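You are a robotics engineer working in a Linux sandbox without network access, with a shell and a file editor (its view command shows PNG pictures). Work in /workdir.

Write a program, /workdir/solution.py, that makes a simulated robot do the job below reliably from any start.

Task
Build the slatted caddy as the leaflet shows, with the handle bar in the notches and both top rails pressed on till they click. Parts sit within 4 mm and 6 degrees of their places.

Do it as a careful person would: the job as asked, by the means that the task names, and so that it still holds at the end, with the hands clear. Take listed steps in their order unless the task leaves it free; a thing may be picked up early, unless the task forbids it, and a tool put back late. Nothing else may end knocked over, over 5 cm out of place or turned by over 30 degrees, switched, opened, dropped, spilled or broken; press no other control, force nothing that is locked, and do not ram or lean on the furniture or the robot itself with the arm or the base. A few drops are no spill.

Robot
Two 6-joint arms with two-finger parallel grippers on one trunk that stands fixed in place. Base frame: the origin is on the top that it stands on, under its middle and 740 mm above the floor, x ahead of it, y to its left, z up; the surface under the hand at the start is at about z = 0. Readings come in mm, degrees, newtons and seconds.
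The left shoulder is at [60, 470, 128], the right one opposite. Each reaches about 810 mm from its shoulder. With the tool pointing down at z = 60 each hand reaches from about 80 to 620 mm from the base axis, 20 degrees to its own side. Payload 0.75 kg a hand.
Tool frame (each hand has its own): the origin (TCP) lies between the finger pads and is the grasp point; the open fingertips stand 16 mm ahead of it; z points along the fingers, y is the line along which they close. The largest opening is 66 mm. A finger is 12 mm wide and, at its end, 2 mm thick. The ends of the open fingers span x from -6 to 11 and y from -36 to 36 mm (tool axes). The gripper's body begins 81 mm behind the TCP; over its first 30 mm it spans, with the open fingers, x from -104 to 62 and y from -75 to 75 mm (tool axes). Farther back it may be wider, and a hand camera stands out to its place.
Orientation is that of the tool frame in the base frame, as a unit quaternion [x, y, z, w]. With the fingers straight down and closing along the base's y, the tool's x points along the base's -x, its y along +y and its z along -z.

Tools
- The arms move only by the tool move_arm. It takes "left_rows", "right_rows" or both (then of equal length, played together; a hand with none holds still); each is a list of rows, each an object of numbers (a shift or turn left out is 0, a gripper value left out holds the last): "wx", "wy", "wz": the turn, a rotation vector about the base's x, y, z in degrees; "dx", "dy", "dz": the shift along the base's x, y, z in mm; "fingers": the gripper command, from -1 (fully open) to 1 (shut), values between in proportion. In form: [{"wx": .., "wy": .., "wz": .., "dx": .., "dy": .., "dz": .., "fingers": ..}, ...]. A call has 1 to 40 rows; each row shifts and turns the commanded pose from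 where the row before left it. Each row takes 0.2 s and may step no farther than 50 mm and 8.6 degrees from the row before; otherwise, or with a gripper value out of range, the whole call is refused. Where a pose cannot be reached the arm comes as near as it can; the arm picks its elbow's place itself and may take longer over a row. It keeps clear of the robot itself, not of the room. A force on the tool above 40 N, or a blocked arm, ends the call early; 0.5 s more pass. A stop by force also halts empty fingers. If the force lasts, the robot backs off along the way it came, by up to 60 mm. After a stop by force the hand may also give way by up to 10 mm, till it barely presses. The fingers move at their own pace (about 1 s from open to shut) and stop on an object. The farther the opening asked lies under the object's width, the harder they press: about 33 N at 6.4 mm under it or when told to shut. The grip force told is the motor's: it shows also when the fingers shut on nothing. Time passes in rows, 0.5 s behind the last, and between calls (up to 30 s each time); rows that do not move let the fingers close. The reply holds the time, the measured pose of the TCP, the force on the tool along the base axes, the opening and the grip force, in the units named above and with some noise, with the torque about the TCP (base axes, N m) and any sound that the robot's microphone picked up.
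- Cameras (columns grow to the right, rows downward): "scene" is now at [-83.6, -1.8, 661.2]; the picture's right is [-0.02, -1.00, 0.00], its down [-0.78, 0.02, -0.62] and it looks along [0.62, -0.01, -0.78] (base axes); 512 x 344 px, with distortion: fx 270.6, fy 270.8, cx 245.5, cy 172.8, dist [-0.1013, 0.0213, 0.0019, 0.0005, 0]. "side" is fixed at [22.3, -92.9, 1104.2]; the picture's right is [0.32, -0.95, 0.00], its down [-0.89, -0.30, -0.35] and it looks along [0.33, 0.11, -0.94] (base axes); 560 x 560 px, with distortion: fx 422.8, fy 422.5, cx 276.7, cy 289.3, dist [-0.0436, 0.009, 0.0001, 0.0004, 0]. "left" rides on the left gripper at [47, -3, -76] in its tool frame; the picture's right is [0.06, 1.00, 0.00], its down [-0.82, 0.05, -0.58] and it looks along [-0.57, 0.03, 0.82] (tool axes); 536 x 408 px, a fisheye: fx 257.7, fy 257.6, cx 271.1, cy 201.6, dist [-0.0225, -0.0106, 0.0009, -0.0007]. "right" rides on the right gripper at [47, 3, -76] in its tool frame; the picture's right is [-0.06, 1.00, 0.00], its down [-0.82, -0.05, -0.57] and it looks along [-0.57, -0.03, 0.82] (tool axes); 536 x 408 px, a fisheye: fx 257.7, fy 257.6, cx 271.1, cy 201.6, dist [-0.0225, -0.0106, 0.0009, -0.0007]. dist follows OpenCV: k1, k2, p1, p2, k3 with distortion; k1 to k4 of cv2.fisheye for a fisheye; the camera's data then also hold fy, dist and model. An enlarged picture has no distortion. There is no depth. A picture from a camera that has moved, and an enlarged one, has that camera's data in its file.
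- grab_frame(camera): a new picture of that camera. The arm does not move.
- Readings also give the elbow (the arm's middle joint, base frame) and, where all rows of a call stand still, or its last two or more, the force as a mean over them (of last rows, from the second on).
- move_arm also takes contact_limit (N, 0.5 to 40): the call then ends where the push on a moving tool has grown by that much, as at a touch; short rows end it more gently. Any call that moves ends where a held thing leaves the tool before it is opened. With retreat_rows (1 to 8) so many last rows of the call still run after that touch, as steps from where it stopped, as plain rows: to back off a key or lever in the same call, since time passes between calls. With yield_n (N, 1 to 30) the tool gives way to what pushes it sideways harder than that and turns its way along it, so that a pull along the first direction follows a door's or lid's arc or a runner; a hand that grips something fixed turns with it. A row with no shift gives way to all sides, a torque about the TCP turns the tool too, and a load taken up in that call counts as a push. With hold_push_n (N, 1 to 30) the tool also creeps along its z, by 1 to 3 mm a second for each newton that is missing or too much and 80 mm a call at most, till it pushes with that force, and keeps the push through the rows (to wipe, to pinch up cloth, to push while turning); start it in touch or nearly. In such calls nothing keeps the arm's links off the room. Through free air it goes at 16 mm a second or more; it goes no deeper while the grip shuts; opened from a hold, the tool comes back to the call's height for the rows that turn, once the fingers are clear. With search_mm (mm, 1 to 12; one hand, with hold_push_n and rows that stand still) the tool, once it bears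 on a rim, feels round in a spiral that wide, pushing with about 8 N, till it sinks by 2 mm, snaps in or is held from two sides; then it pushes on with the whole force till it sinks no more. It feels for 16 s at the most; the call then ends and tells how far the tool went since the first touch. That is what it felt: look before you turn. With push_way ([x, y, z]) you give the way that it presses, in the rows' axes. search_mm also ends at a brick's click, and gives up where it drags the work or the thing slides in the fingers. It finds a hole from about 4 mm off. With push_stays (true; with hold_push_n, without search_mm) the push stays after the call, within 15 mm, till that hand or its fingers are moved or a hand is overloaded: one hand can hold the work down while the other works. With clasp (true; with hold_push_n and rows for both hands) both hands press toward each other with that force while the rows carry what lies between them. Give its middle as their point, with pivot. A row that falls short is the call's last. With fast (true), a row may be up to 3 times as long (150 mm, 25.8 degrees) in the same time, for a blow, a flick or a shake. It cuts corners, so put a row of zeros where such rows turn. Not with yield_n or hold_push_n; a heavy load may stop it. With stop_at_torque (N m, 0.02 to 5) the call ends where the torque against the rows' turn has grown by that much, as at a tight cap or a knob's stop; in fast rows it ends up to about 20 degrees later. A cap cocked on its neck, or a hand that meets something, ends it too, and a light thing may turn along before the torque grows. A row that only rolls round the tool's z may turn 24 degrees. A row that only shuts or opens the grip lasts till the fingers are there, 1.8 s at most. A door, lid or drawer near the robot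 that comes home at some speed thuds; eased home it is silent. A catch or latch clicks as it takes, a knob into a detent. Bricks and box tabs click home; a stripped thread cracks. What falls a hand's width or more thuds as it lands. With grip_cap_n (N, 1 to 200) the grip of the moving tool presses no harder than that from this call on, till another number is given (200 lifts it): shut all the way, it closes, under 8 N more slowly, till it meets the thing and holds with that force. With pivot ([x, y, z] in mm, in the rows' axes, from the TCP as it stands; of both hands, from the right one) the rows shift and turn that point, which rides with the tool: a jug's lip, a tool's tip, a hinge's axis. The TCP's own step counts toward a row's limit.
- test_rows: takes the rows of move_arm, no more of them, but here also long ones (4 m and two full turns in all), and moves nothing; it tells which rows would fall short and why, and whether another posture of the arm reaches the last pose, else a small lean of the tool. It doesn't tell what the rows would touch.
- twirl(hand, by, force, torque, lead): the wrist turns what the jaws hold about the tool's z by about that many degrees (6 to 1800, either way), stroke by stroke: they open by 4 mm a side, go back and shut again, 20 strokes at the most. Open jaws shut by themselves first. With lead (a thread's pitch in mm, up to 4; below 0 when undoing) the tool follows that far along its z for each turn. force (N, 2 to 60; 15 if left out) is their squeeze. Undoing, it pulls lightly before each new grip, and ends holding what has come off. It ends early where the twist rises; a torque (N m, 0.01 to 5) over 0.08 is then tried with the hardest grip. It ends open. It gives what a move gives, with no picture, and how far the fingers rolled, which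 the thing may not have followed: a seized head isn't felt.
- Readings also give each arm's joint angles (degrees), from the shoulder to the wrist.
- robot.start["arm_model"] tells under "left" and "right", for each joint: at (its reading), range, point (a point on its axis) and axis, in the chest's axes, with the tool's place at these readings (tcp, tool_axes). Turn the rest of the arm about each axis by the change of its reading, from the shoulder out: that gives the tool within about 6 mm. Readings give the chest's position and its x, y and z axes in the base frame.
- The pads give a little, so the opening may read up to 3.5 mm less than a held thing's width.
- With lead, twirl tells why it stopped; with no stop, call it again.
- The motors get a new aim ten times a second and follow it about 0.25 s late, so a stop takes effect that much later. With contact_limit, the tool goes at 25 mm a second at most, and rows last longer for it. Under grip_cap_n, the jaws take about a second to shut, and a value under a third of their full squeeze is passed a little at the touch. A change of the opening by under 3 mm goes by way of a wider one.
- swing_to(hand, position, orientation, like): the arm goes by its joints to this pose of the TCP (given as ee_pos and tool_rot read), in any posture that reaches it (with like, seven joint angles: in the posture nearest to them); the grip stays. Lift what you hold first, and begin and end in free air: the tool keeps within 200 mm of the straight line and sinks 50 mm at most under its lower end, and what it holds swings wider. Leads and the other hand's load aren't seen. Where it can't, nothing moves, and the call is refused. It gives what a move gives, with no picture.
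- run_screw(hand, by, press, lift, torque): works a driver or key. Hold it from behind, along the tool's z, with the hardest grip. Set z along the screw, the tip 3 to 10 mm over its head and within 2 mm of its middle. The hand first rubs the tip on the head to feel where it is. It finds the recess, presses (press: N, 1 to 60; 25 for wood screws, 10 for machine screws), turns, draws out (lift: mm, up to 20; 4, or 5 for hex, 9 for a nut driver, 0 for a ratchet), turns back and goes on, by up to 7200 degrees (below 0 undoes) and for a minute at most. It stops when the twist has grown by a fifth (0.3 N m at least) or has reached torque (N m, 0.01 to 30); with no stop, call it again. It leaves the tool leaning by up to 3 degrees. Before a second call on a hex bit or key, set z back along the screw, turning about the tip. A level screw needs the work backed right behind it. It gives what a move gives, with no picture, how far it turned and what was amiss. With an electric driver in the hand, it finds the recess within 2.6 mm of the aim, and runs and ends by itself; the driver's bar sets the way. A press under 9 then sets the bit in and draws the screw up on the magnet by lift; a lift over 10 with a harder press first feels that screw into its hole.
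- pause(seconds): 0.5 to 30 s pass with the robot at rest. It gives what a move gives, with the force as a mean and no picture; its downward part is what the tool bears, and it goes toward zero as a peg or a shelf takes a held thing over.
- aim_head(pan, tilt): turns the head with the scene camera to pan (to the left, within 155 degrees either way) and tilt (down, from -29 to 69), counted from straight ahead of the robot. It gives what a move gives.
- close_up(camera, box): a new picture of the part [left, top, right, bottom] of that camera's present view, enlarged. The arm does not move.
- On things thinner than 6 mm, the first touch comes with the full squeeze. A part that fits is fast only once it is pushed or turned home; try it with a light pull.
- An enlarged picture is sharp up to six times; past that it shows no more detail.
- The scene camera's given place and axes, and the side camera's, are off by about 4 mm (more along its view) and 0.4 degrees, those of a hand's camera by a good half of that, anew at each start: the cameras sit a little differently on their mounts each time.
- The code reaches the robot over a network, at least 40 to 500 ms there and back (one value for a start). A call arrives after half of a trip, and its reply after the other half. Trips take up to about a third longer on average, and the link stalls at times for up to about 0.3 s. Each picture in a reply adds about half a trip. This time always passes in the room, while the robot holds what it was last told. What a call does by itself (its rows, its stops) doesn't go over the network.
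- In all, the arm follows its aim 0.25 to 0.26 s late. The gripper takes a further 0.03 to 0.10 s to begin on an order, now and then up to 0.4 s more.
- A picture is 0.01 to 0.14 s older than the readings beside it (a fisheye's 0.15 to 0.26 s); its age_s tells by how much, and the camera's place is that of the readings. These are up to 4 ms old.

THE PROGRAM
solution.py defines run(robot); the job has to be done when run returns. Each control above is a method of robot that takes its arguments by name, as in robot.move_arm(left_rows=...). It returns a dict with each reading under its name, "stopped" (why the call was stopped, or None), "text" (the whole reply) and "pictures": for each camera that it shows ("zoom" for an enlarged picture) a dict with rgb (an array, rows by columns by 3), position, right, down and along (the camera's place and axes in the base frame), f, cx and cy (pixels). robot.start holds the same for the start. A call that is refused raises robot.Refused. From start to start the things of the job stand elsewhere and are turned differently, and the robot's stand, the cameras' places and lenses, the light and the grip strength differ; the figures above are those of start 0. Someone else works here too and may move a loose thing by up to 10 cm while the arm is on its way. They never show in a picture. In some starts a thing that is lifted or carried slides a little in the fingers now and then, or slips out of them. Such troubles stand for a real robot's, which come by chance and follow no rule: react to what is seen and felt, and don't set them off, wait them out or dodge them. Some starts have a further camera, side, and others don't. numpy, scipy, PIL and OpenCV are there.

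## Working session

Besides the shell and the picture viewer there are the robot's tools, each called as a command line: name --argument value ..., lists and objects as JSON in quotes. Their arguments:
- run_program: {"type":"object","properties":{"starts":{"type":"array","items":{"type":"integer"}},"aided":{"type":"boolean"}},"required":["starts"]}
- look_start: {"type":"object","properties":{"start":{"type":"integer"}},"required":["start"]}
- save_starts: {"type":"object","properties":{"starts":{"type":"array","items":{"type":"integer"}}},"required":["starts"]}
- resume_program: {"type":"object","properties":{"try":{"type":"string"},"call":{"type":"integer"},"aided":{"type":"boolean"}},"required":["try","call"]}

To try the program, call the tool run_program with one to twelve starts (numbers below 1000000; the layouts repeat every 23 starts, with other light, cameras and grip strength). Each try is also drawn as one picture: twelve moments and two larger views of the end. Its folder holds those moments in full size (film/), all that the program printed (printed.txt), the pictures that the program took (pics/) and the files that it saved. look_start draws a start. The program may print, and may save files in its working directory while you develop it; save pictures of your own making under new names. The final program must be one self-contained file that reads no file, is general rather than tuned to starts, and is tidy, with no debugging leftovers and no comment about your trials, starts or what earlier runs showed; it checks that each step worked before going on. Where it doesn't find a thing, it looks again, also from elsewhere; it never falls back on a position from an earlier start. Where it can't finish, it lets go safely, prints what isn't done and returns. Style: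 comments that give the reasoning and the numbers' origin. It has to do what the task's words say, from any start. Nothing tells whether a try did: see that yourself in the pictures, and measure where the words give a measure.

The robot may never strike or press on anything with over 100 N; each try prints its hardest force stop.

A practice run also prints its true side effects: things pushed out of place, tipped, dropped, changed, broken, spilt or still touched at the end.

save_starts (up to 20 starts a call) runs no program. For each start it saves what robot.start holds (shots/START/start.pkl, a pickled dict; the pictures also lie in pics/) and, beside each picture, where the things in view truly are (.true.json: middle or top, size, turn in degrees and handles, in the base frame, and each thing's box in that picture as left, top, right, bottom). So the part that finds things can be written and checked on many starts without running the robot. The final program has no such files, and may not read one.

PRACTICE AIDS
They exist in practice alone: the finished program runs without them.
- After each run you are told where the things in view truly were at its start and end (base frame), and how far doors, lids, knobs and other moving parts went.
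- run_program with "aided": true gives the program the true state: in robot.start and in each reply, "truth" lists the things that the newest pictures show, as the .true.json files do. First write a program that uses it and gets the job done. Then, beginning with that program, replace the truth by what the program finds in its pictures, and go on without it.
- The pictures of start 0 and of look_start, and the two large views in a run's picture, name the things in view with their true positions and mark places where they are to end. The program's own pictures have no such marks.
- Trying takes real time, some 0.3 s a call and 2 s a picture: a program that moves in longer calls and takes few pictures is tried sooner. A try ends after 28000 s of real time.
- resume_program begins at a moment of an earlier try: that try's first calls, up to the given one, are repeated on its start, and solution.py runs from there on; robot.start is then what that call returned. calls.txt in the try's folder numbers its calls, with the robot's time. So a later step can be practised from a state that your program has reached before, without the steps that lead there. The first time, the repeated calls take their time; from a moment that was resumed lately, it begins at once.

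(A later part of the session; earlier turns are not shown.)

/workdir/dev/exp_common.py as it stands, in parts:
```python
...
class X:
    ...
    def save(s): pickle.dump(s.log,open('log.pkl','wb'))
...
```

View /tmp/s311b.png

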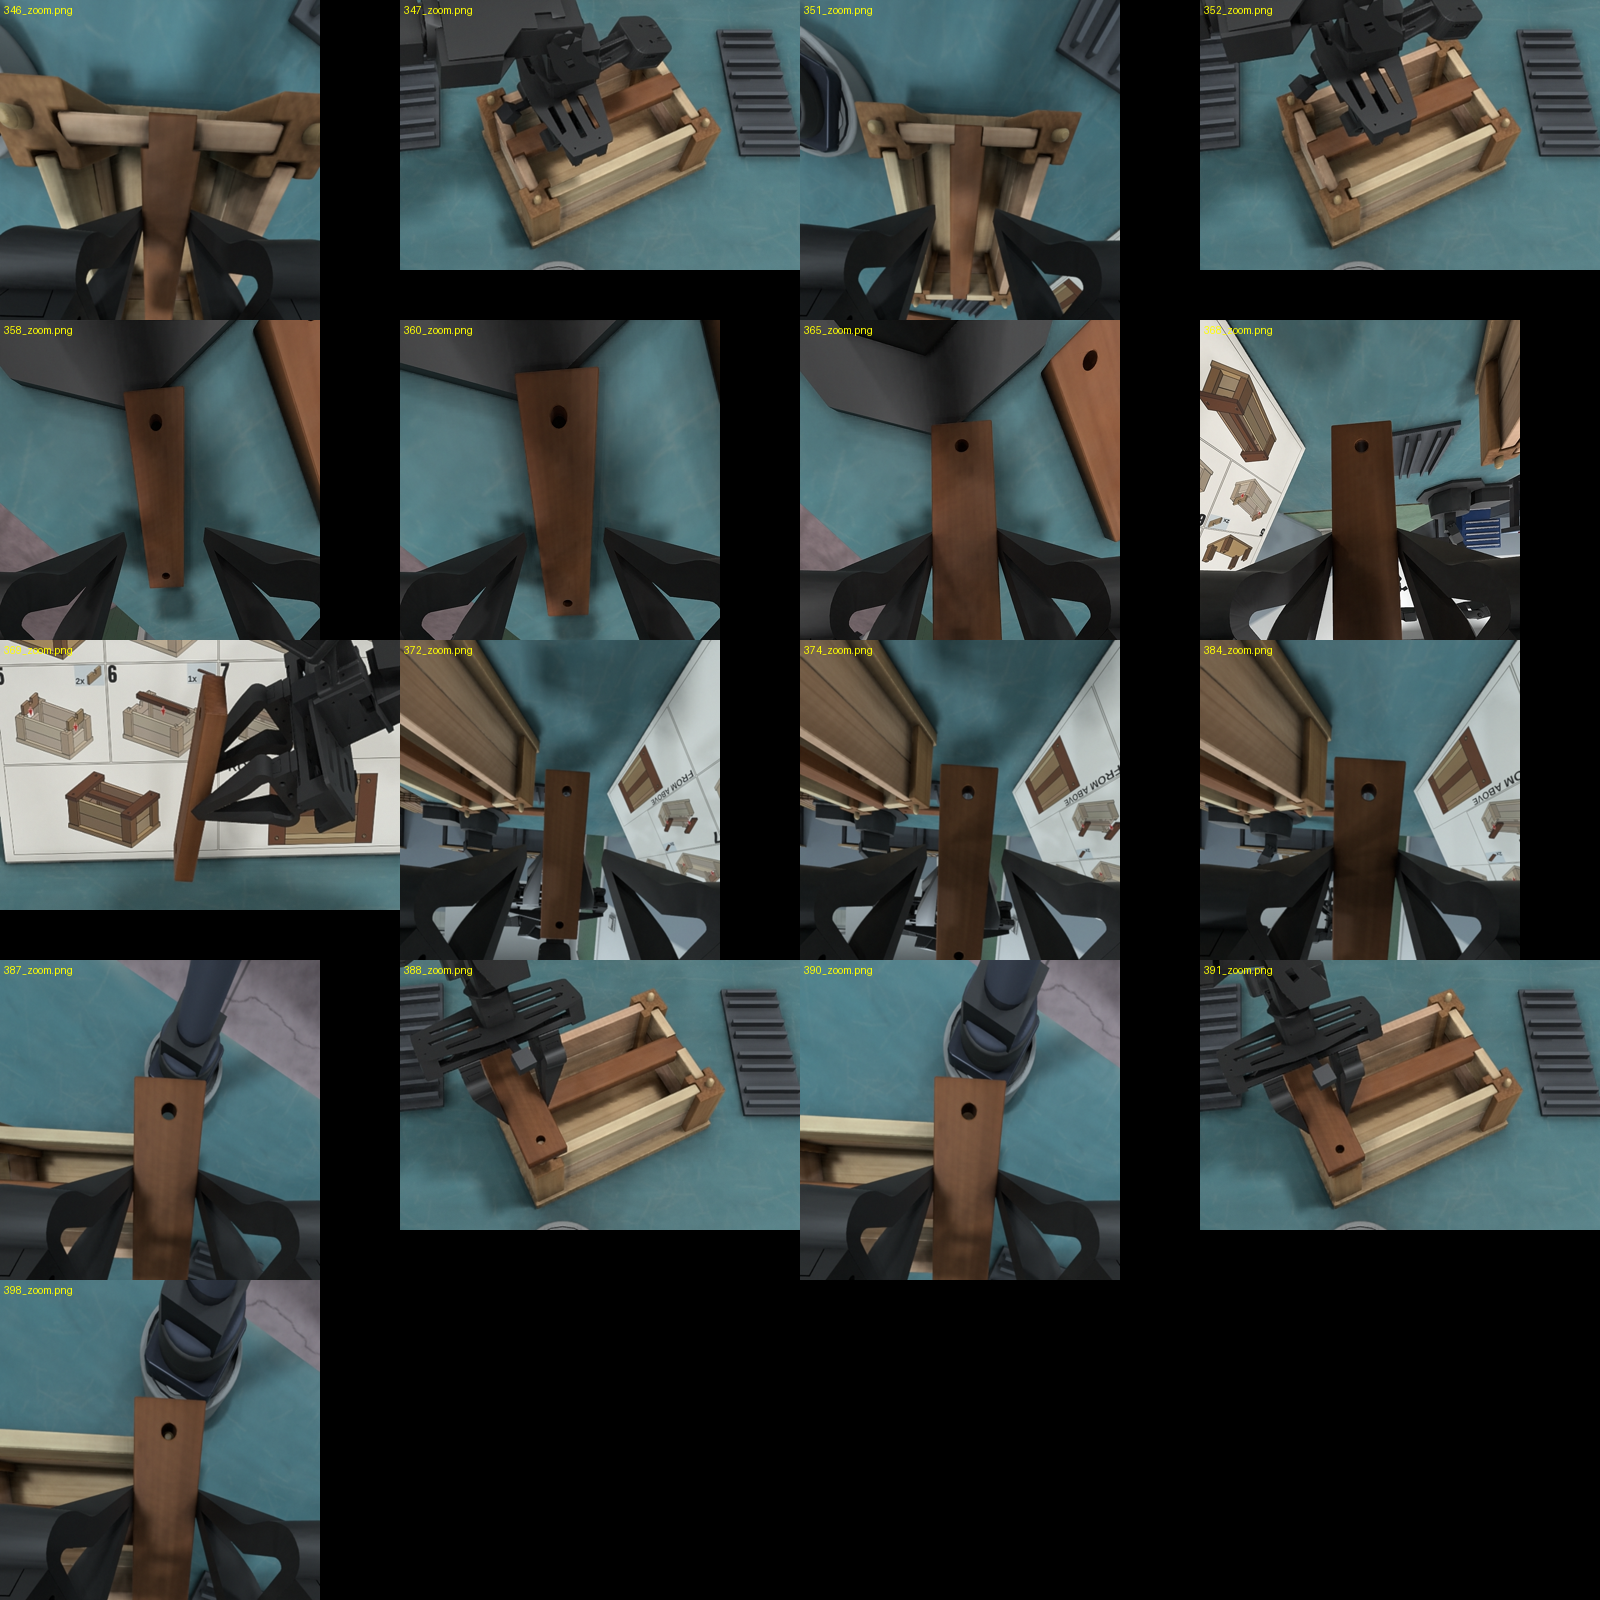

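```bash
cd /workdir && for d in 033_start17 029_start242 028_start2 030_start232; do echo "== $d"; grep -E "heard|pressed|TROUBLE|PLAN (put|pick) top|SEATED top|PASS top|RECOVER found top|SWUNG|\] down|slide" runs/$d/dbg.txt | tail -19 | cut -c1-170; done
python - <<'EOF'
from PIL import Image
P='/workdir/runs/039_start311/pics/%s_zoom.png'
out=Image.new('RGB',(1600,400))
for i,(n,c) in enumerate([('365',(270,210)),('437',(265,150)),('387',(283,253)),('384',(283,253))]):
    im=Image.open(P%n).convert('RGB').crop((c[0]-50,c[1]-50,c[0]+50,c[1]+50)).resize((400,400),Image.LANCZOS)
    out.paste(im.point(lambda v:min(255,int(v*1.5))),(400*i,0))
out.save('/tmp/holes.png')
EOF
```

```text
== 033_start17
[526 1054s] PLAN put top rail right [103.    0.  113.5] [  68.4   38.3   53.6   21.1  103.6 -121.9]
[530 1070s] TROUBLE the base is not where it was
[536 1090s] SEATED top rail [ 0.5 -0.6  0.1 -0.2  0.   0.4] 0.9833980460950981
[537 1090s] PLAN put top rail right [103.    0.  113.5] [  68.4   38.3   53.5   21.1  103.7 -121.9]
[541 1103s] TROUBLE the base is not where it was
[554 1147s] SEATED top rail [ 0.4 -0.6  0.1 -0.4 -0.1  0.4] 0.9841221718787383
[557 1147s] PLAN pick top rail right [ 0.   0.  11.5] [ 0.  0. -1.] [-0. -0. -1.]
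[568 1165s] PLAN put top rail right [103.    0.  113.5] [80.3 24.3 74.7  0.9 82.7 68.5]
[570 1171s] TROUBLE the right arm was held up (induced drop)
[577 1184s] SEATED top rail [ 0.4 -0.6  0.1 -0.5 -0.1  0.5] 0.9795662216086198
[580 1184s] PLAN pick top rail right [ 0.   0.  11.5] [ 0. -0. -1.] [-0.  0. -1.]
[593 1206s] PLAN put top rail right [103.    0.  113.5] [80.5 24.3 74.9  1.1 82.6 68.7]
[608 1234s] down [ 0.7  0.4  1.  -0.1  0.   0. ] [-0.   0.3  4.9] None
[611 1238s] pressed [ 0.7  0.   1.  -0.9  0.3  0. ] [-0.3 -2.5 15.3]
[617 1247s] pressed [ 0.4 -0.6  0.6 -2.5  0.8  0.1] [-0.6 -4.7 22.2]
[625 1260s] pressed [-0.3 -1.7 -1.1 -4.4  1.5  0.1] [-1.3 -8.2 28.2]
[630 1266s] SEATED top rail [-0.2 -0.2  0.6 -0.3 -0.   0. ] 1.0
[637 1282s] SEATED top rail [ 0.4 -0.6  0.  -0.7 -0.2  0.4] 0.9913456569592929
[637 1282s] SEATED top rail [-0.2 -0.1  0.5 -0.1  0.   0. ] 1.0
== 029_start242
[418 784s] SEATED top rail [ 0.1  0.   0.7 -0.2  0.1  0.2] 0.985951298406089
[421 784s] PLAN pick top rail right [ 0.   0.  12.2] [-0.1  0.  -1. ] [-0.1 -0.  -1. ]
[434 811s] PLAN put top rail right [103.    0.  113.5] [  81.8   34.8   58.1   -5.    82.9 -132.6]
[446 841s] TEXT move_arm ['heard: snap']
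[450 845s] down [-0.1  0.4  0.4 -0.4  0.5  0.3] [0.9 8.1 1.4] None
[454 851s] pressed [-0.2  0.3  0.1 -1.   1.3  0.2] [-1.  -4.2 17. ]
[458 857s] pressed [-0.9 -0.  -0.5 -1.5  1.9  0.4] [-2.1 -8.4 24.3]
[463 864s] pressed [-3.1 -0.7 -5.9 -2.1  2.7  0.2] [ -2.9 -11.4  32.9]
[464 867s] TEXT move_arm ['heard: pop']
[468 871s] SEATED top rail [-0.1  0.3  1.5  0.1 -0.2  0.2] 0.9831774968098743
[468 871s] TROUBLE the top rail is not in its place
[476 892s] SEATED top rail [ 0.2 -0.1  0.6 -0.4  0.1  0.1] 0.975551302718323
[478 892s] PLAN pick top rail left [ 0.   0.  11.5] [ 0. -0. -1.] [ 0. -0. -1.]
[490 917s] TEXT move_arm ['heard: snap']
[490 917s] down [-0.1  0.2  0.8 -0.  -0.1  0.1] [-1.1  0.5  5.8] None
[493 921s] pressed [-0.2  0.4  0.5  0.6 -0.3 -0. ] [-1.5  6.1 17.2]
[498 927s] SEATED top rail [-0.   0.1  0.5  0.  -0.2 -0.2] 0.9793161620206635
[505 942s] SEATED top rail [-0.   0.2  0.5  0.1 -0.1 -0.2] 0.9914191429689833
[505 942s] SEATED top rail [ 0.3 -0.2  0.4 -0.6  0.1  0.1] 0.977283699150543
== 028_start2
[656 1523s] RECOVER found top rail [307.5 -95.4 115.7] [ 0. -0.  1.] 0.9999999999999998
[656 1523s] PLAN pick top rail right [ 0.   0.  11.5] [ 0.  0. -1.] [ 0. -0. -1.]
[669 1563s] down [ 0.5 -0.9  1.1 -0.3 -0.1  0.2] [ 0.4 -0.5  5.1] None
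[670 1564s] TEXT move_arm ['heard: snap']
[671 1566s] pressed [ 0.1 -0.7  0.1 -0.3 -0.3  0. ] [-1.3 -3.4 15.2]
[676 1573s] SEATED top rail [ 0.4 -0.4  0.1  0.1  0.1  0.1] 1.0
[683 1591s] SEATED top rail [ 0.3 -0.1  0.1 -0.3  0.1  0.3] 0.9947441919832314
[683 1591s] SEATED top rail [ 0.4 -0.5  0.  -0.1  0.   0.1] 0.993066753751729
== 030_start232
[318 622s] down [ 0.4 -0.  -1.2 -0.2  0.1 -0.2] [ 0.8 -1.4  3.1] None
[323 627s] PLAN pick top rail right [ 0.   0.  12.8] [-0.2  0.  -1. ] [-0.2  0.  -1. ]
[335 651s] PASS top rail right [-0.7  0.  -0.7  6.4 -0.1 10.5] [ -0.4  -0.    0.9 -20.    0.  -13.4] [369.9  -2.6 206.4]
[353 692s] PLAN put top rail left [103.    0.  113.5] [68.9 17.2 90.2 23.3 71.8 91. ]
[368 722s] down [ 0.4 -0.4  0.8 -0.3  0.  -0. ] [-1.1  0.5  1.2] None
[370 725s] pressed [ 0.2 -0.7  0.2 -0.3  0.4 -0.1] [ 0.1  6.2 15.9]
[375 732s] pressed [-0.3 -1.2 -0.5 -0.9  1.2 -0.1] [-0.3 10.4 22.4]
[383 745s] pressed [-1.6 -2.4 -4.3 -2.4  2.9 -0.2] [-1.9 13.3 27.7]
[388 751s] SEATED top rail [ 0.3 -0.1 -0.2 -0.   0.3 -0.3] 1.0
[388 751s] PLAN pick top rail right [ 0.   0.  11.5] [ 0.  0. -1.] [ 0. -0. -1.]
[399 775s] PLAN put top rail right [-103.     0.   113.5] [  59.4    8.3   99.6   -2.3   71.5 -149. ]
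[413 805s] TEXT move_arm ['heard: snap']
[413 805s] down [-0.4 -0.2  0.9 -0.1  0.1  0.4] [-1.2 -0.7  4.6] None
[415 808s] pressed [-0.7 -0.2  0.6 -0.5  0.8  0.5] [-3.4 -4.2 15.6]
[420 816s] pressed [-1.6 -0.2 -0.6 -1.2  2.   0.8] [-6.  -8.2 24.1]
[429 829s] pressed [-5.7 -0.4 -7.6 -2.3  4.3  1.2] [-6.1 -8.9 26.3]
[434 835s] SEATED top rail [ 0.2 -0.2  0.6  0.2 -0.   0.3] 0.9913321488825575
[442 856s] SEATED top rail [-0.  -0.1  0.7  0.3 -0.2  0.3] 0.9453091002509355
[442 856s] SEATED top rail [ 0.5 -0.2  0.  -0.3  0.1 -0.4] 0.994817106105155
```

View /tmp/holes.png

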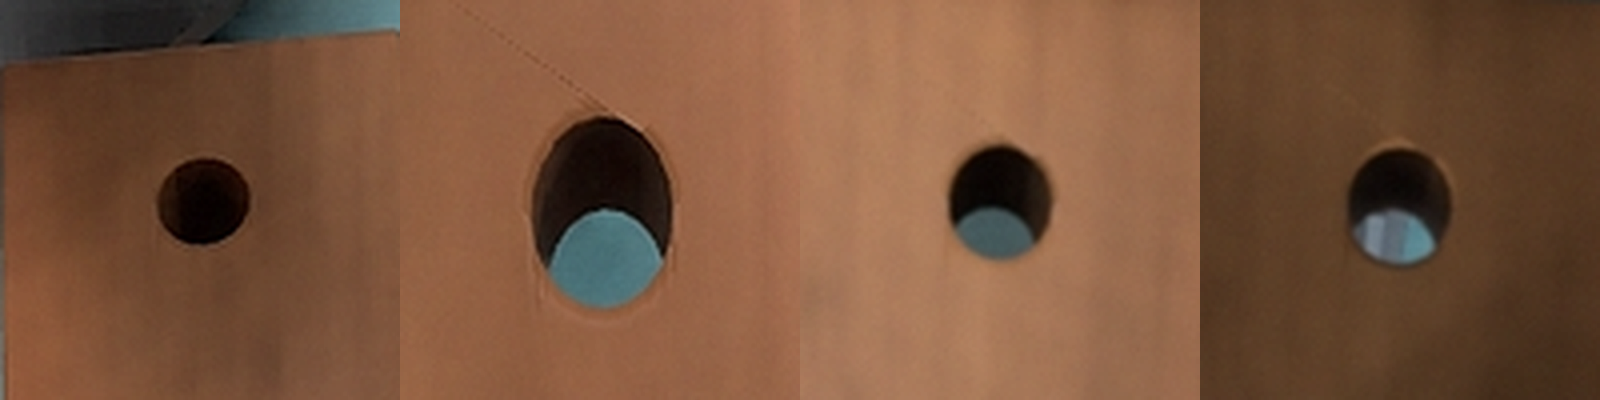

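```bash
cd /workdir && sed -n 470,527p solution.py; sed -n 860,883p solution.py; sed -n 1286,1310p solution.py; sed -n 1345,1415p solution.py; sed -n 1786,1794p solution.py; grep -n "last_place\|is_fast\|self.lower(" solution.py; cat dev/sub.py; grep -h "TEXT" runs/0[23]*/dbg.txt | awk '{print $4}' | sort | uniq -c; grep -n "TEXT" dev/*.py | cut -c1-220
```

```text
class Thing:
    """Anything with an uncertain pose: a nominal pose on a parent (None is the table), and six
    errors in the parent's axes that live in the world's state."""

    def __init__(self, world, kind):
        self.world, self.kind, self.shape = world, kind, SHAPES.get(kind)
        self.errors = world.add_errors(np.zeros(6))
        self.parent = self.nominal = None
        self.support = np.nan  # in the last picture that it was matched in
        self.last_place = None  # once it is lost

    def put(self, parent, nominal, sigmas):
        self.parent, self.nominal = parent, nominal
        self.world.forget(self.errors, np.zeros(6))
        if nominal is not None:
            self.loosen(sigmas)

    def loosen(self, sigmas):
        """Allows for shifts along and turns about its own axes; in a hand, the tool's."""
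        frame, held = self.local(), self.parent in self.world.arms
        axes, lever = (np.eye(3), frame[:3, 3]) if held else (frame[:3, :3].T, np.zeros(3))
        ways = np.block([[axes, 0 * axes], [np.radians(np.cross(axes, lever)), axes]])
        self.world.loosen(self.errors, np.diag(sigmas) @ ways)

    def local(self, state=None):
        state = self.world.state if state is None else state
        return changed(self.nominal, state[..., self.errors])

    def at(self, state=None):
        return self.parent.at(state) @ self.local(state) if self.parent else self.local(state)

    def corners(self):
        return moved(self.at(), self.shape.corners)

    @property
    def known(self):
        return self.nominal is not None and (not self.parent or self.parent.known)


class World:
    """The Kalman filter over all errors, and the bodies that hide and block."""

    def __init__(self):
        self.state, self.covariance = np.zeros(0), np.zeros((0, 0))
        self.things, self.arms = [], []
        self.clicks = 0  # rails heard to snap on, less those heard to pop off

    def add_errors(self, sigmas):
        errors = len(self.state) + np.arange(len(sigmas))
        self.state = np.pad(self.state, (0, len(sigmas)))
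        self.covariance = np.pad(self.covariance, (0, len(sigmas)))
        self.loosen(errors, sigmas)
        return errors

    def add(self, kind):
        self.things.append(Thing(self, kind))
        return self.things[-1]

class Arm(Chain):
    """One arm: where it truly is, and moves that make up for its soft, sticky joints.

    q is the joints' reading and goal the reading that is wanted. The command is ahead of the
    goal by the sag, by lead (friction, the way each joint last went) and by a learnt trim.
    """

    def __init__(self, robot, world, side):
        super().__init__(side)
        self.robot, self.world, self.side = robot, world, side
        # The task tells of 2 to 6 degrees at the hand; pictures put nearly all at the wrist.
        self.offsets = world.add_errors([0.5, 0.5, 0.5, 2.5, 2.5, 2.5])
        self.give = world.add_errors([0, 0.4, 0.4, 0, 0.5, 0])
        self.rest = world.add_errors(UNMODELLED)
        self.q = None
        self.read(robot.start)
        self.camera = Thing(world, "camera")
        mount = inv(self.tool(self.q)) @ camera_pose(robot.start["pictures"][side])
        self.camera.put(self, mount, [2, 2, 2, 0.25, 0.25, 0.25])
        self.command = self.tool(self.q)
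        self.goal, self.lead, self.trim = self.q, np.zeros(6), np.zeros(6)
        self.known = True
        world.arms.append(self)


class Builder:

    def __init__(self, robot):
        self.robot, self.world = robot, World()
        self.arms = [Arm(robot, self.world, side) for side in ("left", "right")]
        self.head = Thing(self.world, "camera")
        scene = robot.start["pictures"]["scene"]
        self.lens = {key: scene[key] for key in ("f", "cx", "cy", "dist")}
        self.frame = np.array(scene["rgb"].shape[1::-1])
        self.head.put(None, pose(), [4, 4, 4, 0.4, 0.4, 0.4])
        self.head_view = None
        self.seats = leaflet_seats()
        self.leaflet, self.base = self.world.add("leaflet"), self.world.add("base")
        self.holders, self.parts = [], []
        for kind, slats in [("long holder", 4 * ["long slat"]),
                            ("end holder", 2 * ["notched slat"] + 2 * ["end slat"])]:
            self.holders.append(self.world.add(kind))
            for slat, y in zip(slats, SLOTS):
                slot = pose((0, y, HOLDER_FLOOR + SLAT_HEIGHT / 2))
                self.parts.append(self.world.add(slat))
                self.parts[-1].put(self.holders[-1], slot, IN_SLOT)
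        self.parts += [self.world.add(kind) for kind in ("top rail", "top rail", "handle bar")]
        self.calibrated, self.nudges, self.slides = [], [], 0

    def confirm(self, thing, guesses, pictures, spread, least):
        """Takes the guessed pose that the pictures bear out best, if they do so well enough."""
        def support(guess, least):
            thing.put(thing.parent, guess, np.zeros(6))
            return np.nan_to_num(self.world.track(thing, pictures, [spread], least))

        best = max(guesses, key=lambda guess: support(guess, 2)) if len(guesses) > 1 else guesses[0]
        if support(best, least) < least:
            thing.nominal = None
        return thing.known

    def find(self, thing, picture):
        """Looks all over a picture for a thing that stands on the table as it should, and tries
        the best guesses up close."""
        if thing is self.leaflet:
            thing.put(None, next(self.world.guess_leaflet(picture), None), np.zeros(6))
            return
        thing.put(None, pose(), GUESSED)
        group = self.world.group(thing)
        points = np.vstack([moved(one.at(), one.shape.inner_points()) for one in group])
        points = points[::len(points) // 150 + 1]
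        thing.nominal = None
        rest = pose(-thing.shape.hull[0, 2] * Z)
        for _, guess in zip(range(5), self.world.guess_wood(picture, points, rest)):
            thing.put(None, guess, GUESSED)
            guesses = [guess, guess @ about(Z, 180)][:len(group)]  # what is on it may tell
            if self.world.fit(picture, group, least=2) > 0.5 and self.confirm(
                    thing, guesses, [self.scene_picture(group)], GUESSED, SURE):
                return
            thing.nominal = None

    def likely_places(self, part):
        """Where to look for a fallen part: where the head sees stray wood, and then in and
        behind the caddy, which hides things from the head."""
        for place in [part.last_place] * (part.last_place is not None) + [None]:
            search = FallenSearch(self.world, [self.scene_picture(round_about=place)], part.shape)
            yield from search.guesses(FAINT, self.in_seats(part))[:1 + (place is None), :3, 3]
        yield from moved(self.base.at(), grid((-50, 50), [0], [0]))
        yield from self.base.at()[:3, 3] + grid([170], (-80, 80), [0])

    def in_seats(self, part):
        """Poses of a part that has dropped into its grooves or onto its pegs, at any depth."""
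        return [self.base.at() @ raised(seat.place, height) for seat in self.open_seats()
                if seat.kind == part.kind for height in np.arange(0, seat.mouth, 2)]

    def find_fallen(self, part, least):
        """Looks for a part that may lie anyhow, with a hand's camera and the head's together:
        either alone can't tell how high it lies."""
        part.parent = part.nominal = None  # its holder may be what is missing
        turns = [pose(), about(X, 180)][:1 + (part.kind == "notched slat")]
        for place in self.likely_places(part):
            arm = min(self.arms, key=lambda one: norm(one.shoulder - place))
            self.take_turn(arm)
            pictures = self.look_down(arm, place, 220), self.scene_picture(round_about=place)
            wood = [one for one in self.world.things if one.known and one.shape.wooden]
            self.world.fit(pictures[0], wood)
            search = FallenSearch(self.world, pictures, part.shape)
            for guess in search.guesses(least, self.in_seats(part)):
                if self.confirm(part, guess @ turns, pictures, FALLEN, SURE):
                    seat, place = self.entered(part)
                    if seat and self.is_home(part, place) and self.is_fast(part):
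                        self.seat(part, seat, place)
                    return
            self.park(arm)

    def lost(self):
        """What is needed but not placed, big things first: they explain most of a picture."""
        full = [one for one in self.holders if any(part.parent is one for part in self.parts)]
        return [one for one in (self.leaflet, self.base, *full, *self.parts)
                if one.parent is None and not one.known]

    def handholds(self):
        """Cost, thing, tool pose on the base and width of the grips that can drag the caddy."""
        for (sx, sy), yaw in product(CORNERS, range(0, 360, 90)):
            yield 0, self.base, pose((sx * POST_X, sy * POST_Y, 75), yaw * Z) @ DOWN, POST
        for seat in self.seats:
            for (cost, grip), turn in product(seat.grips, symmetries(seat.kind)[:2]):
                if seat.part and cost < 1.2:
                    yield 2 + cost, seat.part, seat.place @ turn @ grip, seat.part.shape.size[1]

479:        self.last_place = None  # once it is lost
1379:        for place in [part.last_place] * (part.last_place is not None) + [None]:
1405:                    if seat and self.is_home(part, place) and self.is_fast(part):
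1536:                loose = not self.is_fast(part) and self.gap(part, seat.turned) > 1.3
1544:    def is_fast(self, part):
1563:        thing.last_place = thing.at()[:3, 3]
1856:        if seat and self.lower(arm, place):
1905:        part.last_place += shift
2019:                if self.is_fast(part):
2029:            if self.enter(arm, seat, place, sway) and self.lower(arm, place):
def sub(p, *pairs):
    p='/workdir/dev/'+p; s=open(p).read()
    for a,b in zip(pairs[::2],pairs[1::2]):
        assert s.count(a)==1,(s.count(a),a)
        s=s.replace(a,b)
    open(p,'w').write(s)
def between(p,a,b,new):
    """replace from the start of a up to (not including) b"""
    p='/workdir/dev/'+p; s=open(p).read(); assert s.count(a)==1,(s.count(a),a); i=s.index(a); j=s.index(b,i+1) if b else len(s)
    open(p,'w').write(s[:i]+new+s[j:])
    157 move_arm
dev/ev.py:13:        if not f and not s.startswith(('TEXT','test')): prev=s
dev/wrap.py:37:            if extra and name not in ('close_up', 'test_rows'): debug('TEXT', name, extra)
```

```bash
cd /workdir && python - <<'EOF'
import glob,re,collections
# at which pressing level did each heard snap come?
c=collections.Counter()
for f in sorted(glob.glob('runs/0[23]*/dbg.txt')):
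    n=0
    for l in open(f):
        if 'PLAN' in l: n=0
        if '] pressed' in l: n+=1
        if 'heard: snap' in l: c[n]+=1
print('levels done before the snap',c)
# long pressing sequences anywhere in the clean runs
for d in sorted(glob.glob('runs/03[4589]_*')):
    k=[l.split()[3] for l in open(d+'/calls.txt') if len(l.split())>3]
    s=''.join('m' if x=='move_arm' else 'x' for x in k)
    big=[len(m) for m in re.findall('m+',s) if len(m)>=12]
    if big: print(d,big)
EOF
cat dev/build.py; ls dev
```

```text
levels done before the snap Counter({0: 104})
runs/039_start311 [20, 18, 23, 20]
import glob, sys, os, re
src=''.join(open(f).read() for f in sorted(glob.glob('/workdir/dev/p[0-9]_*.py')))
if sys.argv[1:]==['final']: src=''.join(l for l in src.splitlines(True) if not l.rstrip().endswith('#D'))
else:
    R={}
    for a in sys.argv[1:]:
        d,c=a.split('/'); c=c[2:-4]
        t=re.search(r'^\[%s (\d+)s\]'%c, open('/workdir/runs/%s/dbg.txt'%d).read(), re.M).group(1)
        R[int(t)]='/workdir/runs/'+a
    src+=open('/workdir/dev/wrap.py').read()+'LIMIT=%s\n'%os.environ.get('LIMIT',1800)+'SHOVE=%s; DROPS=%s\n'%(os.environ.get('SHOVE',0),os.environ.get('DROPS',0))+'RESUME=%r\n'%R
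compile(src,'s','exec'); open('/workdir/solution.py','w').write(src)
__pycache__
build.py
ent.py
ent2.py
ev.py
exp_common.py
ffreg.py
findtest.py
fit.py
load.py
measure.py
p1_geom.py
p2_vision.py
p3_arm.py
p4_job.py
plan.py
rec.py
replay.py
sub.py
swreg.py
trreg.py
vis0.py
wrap.py
```

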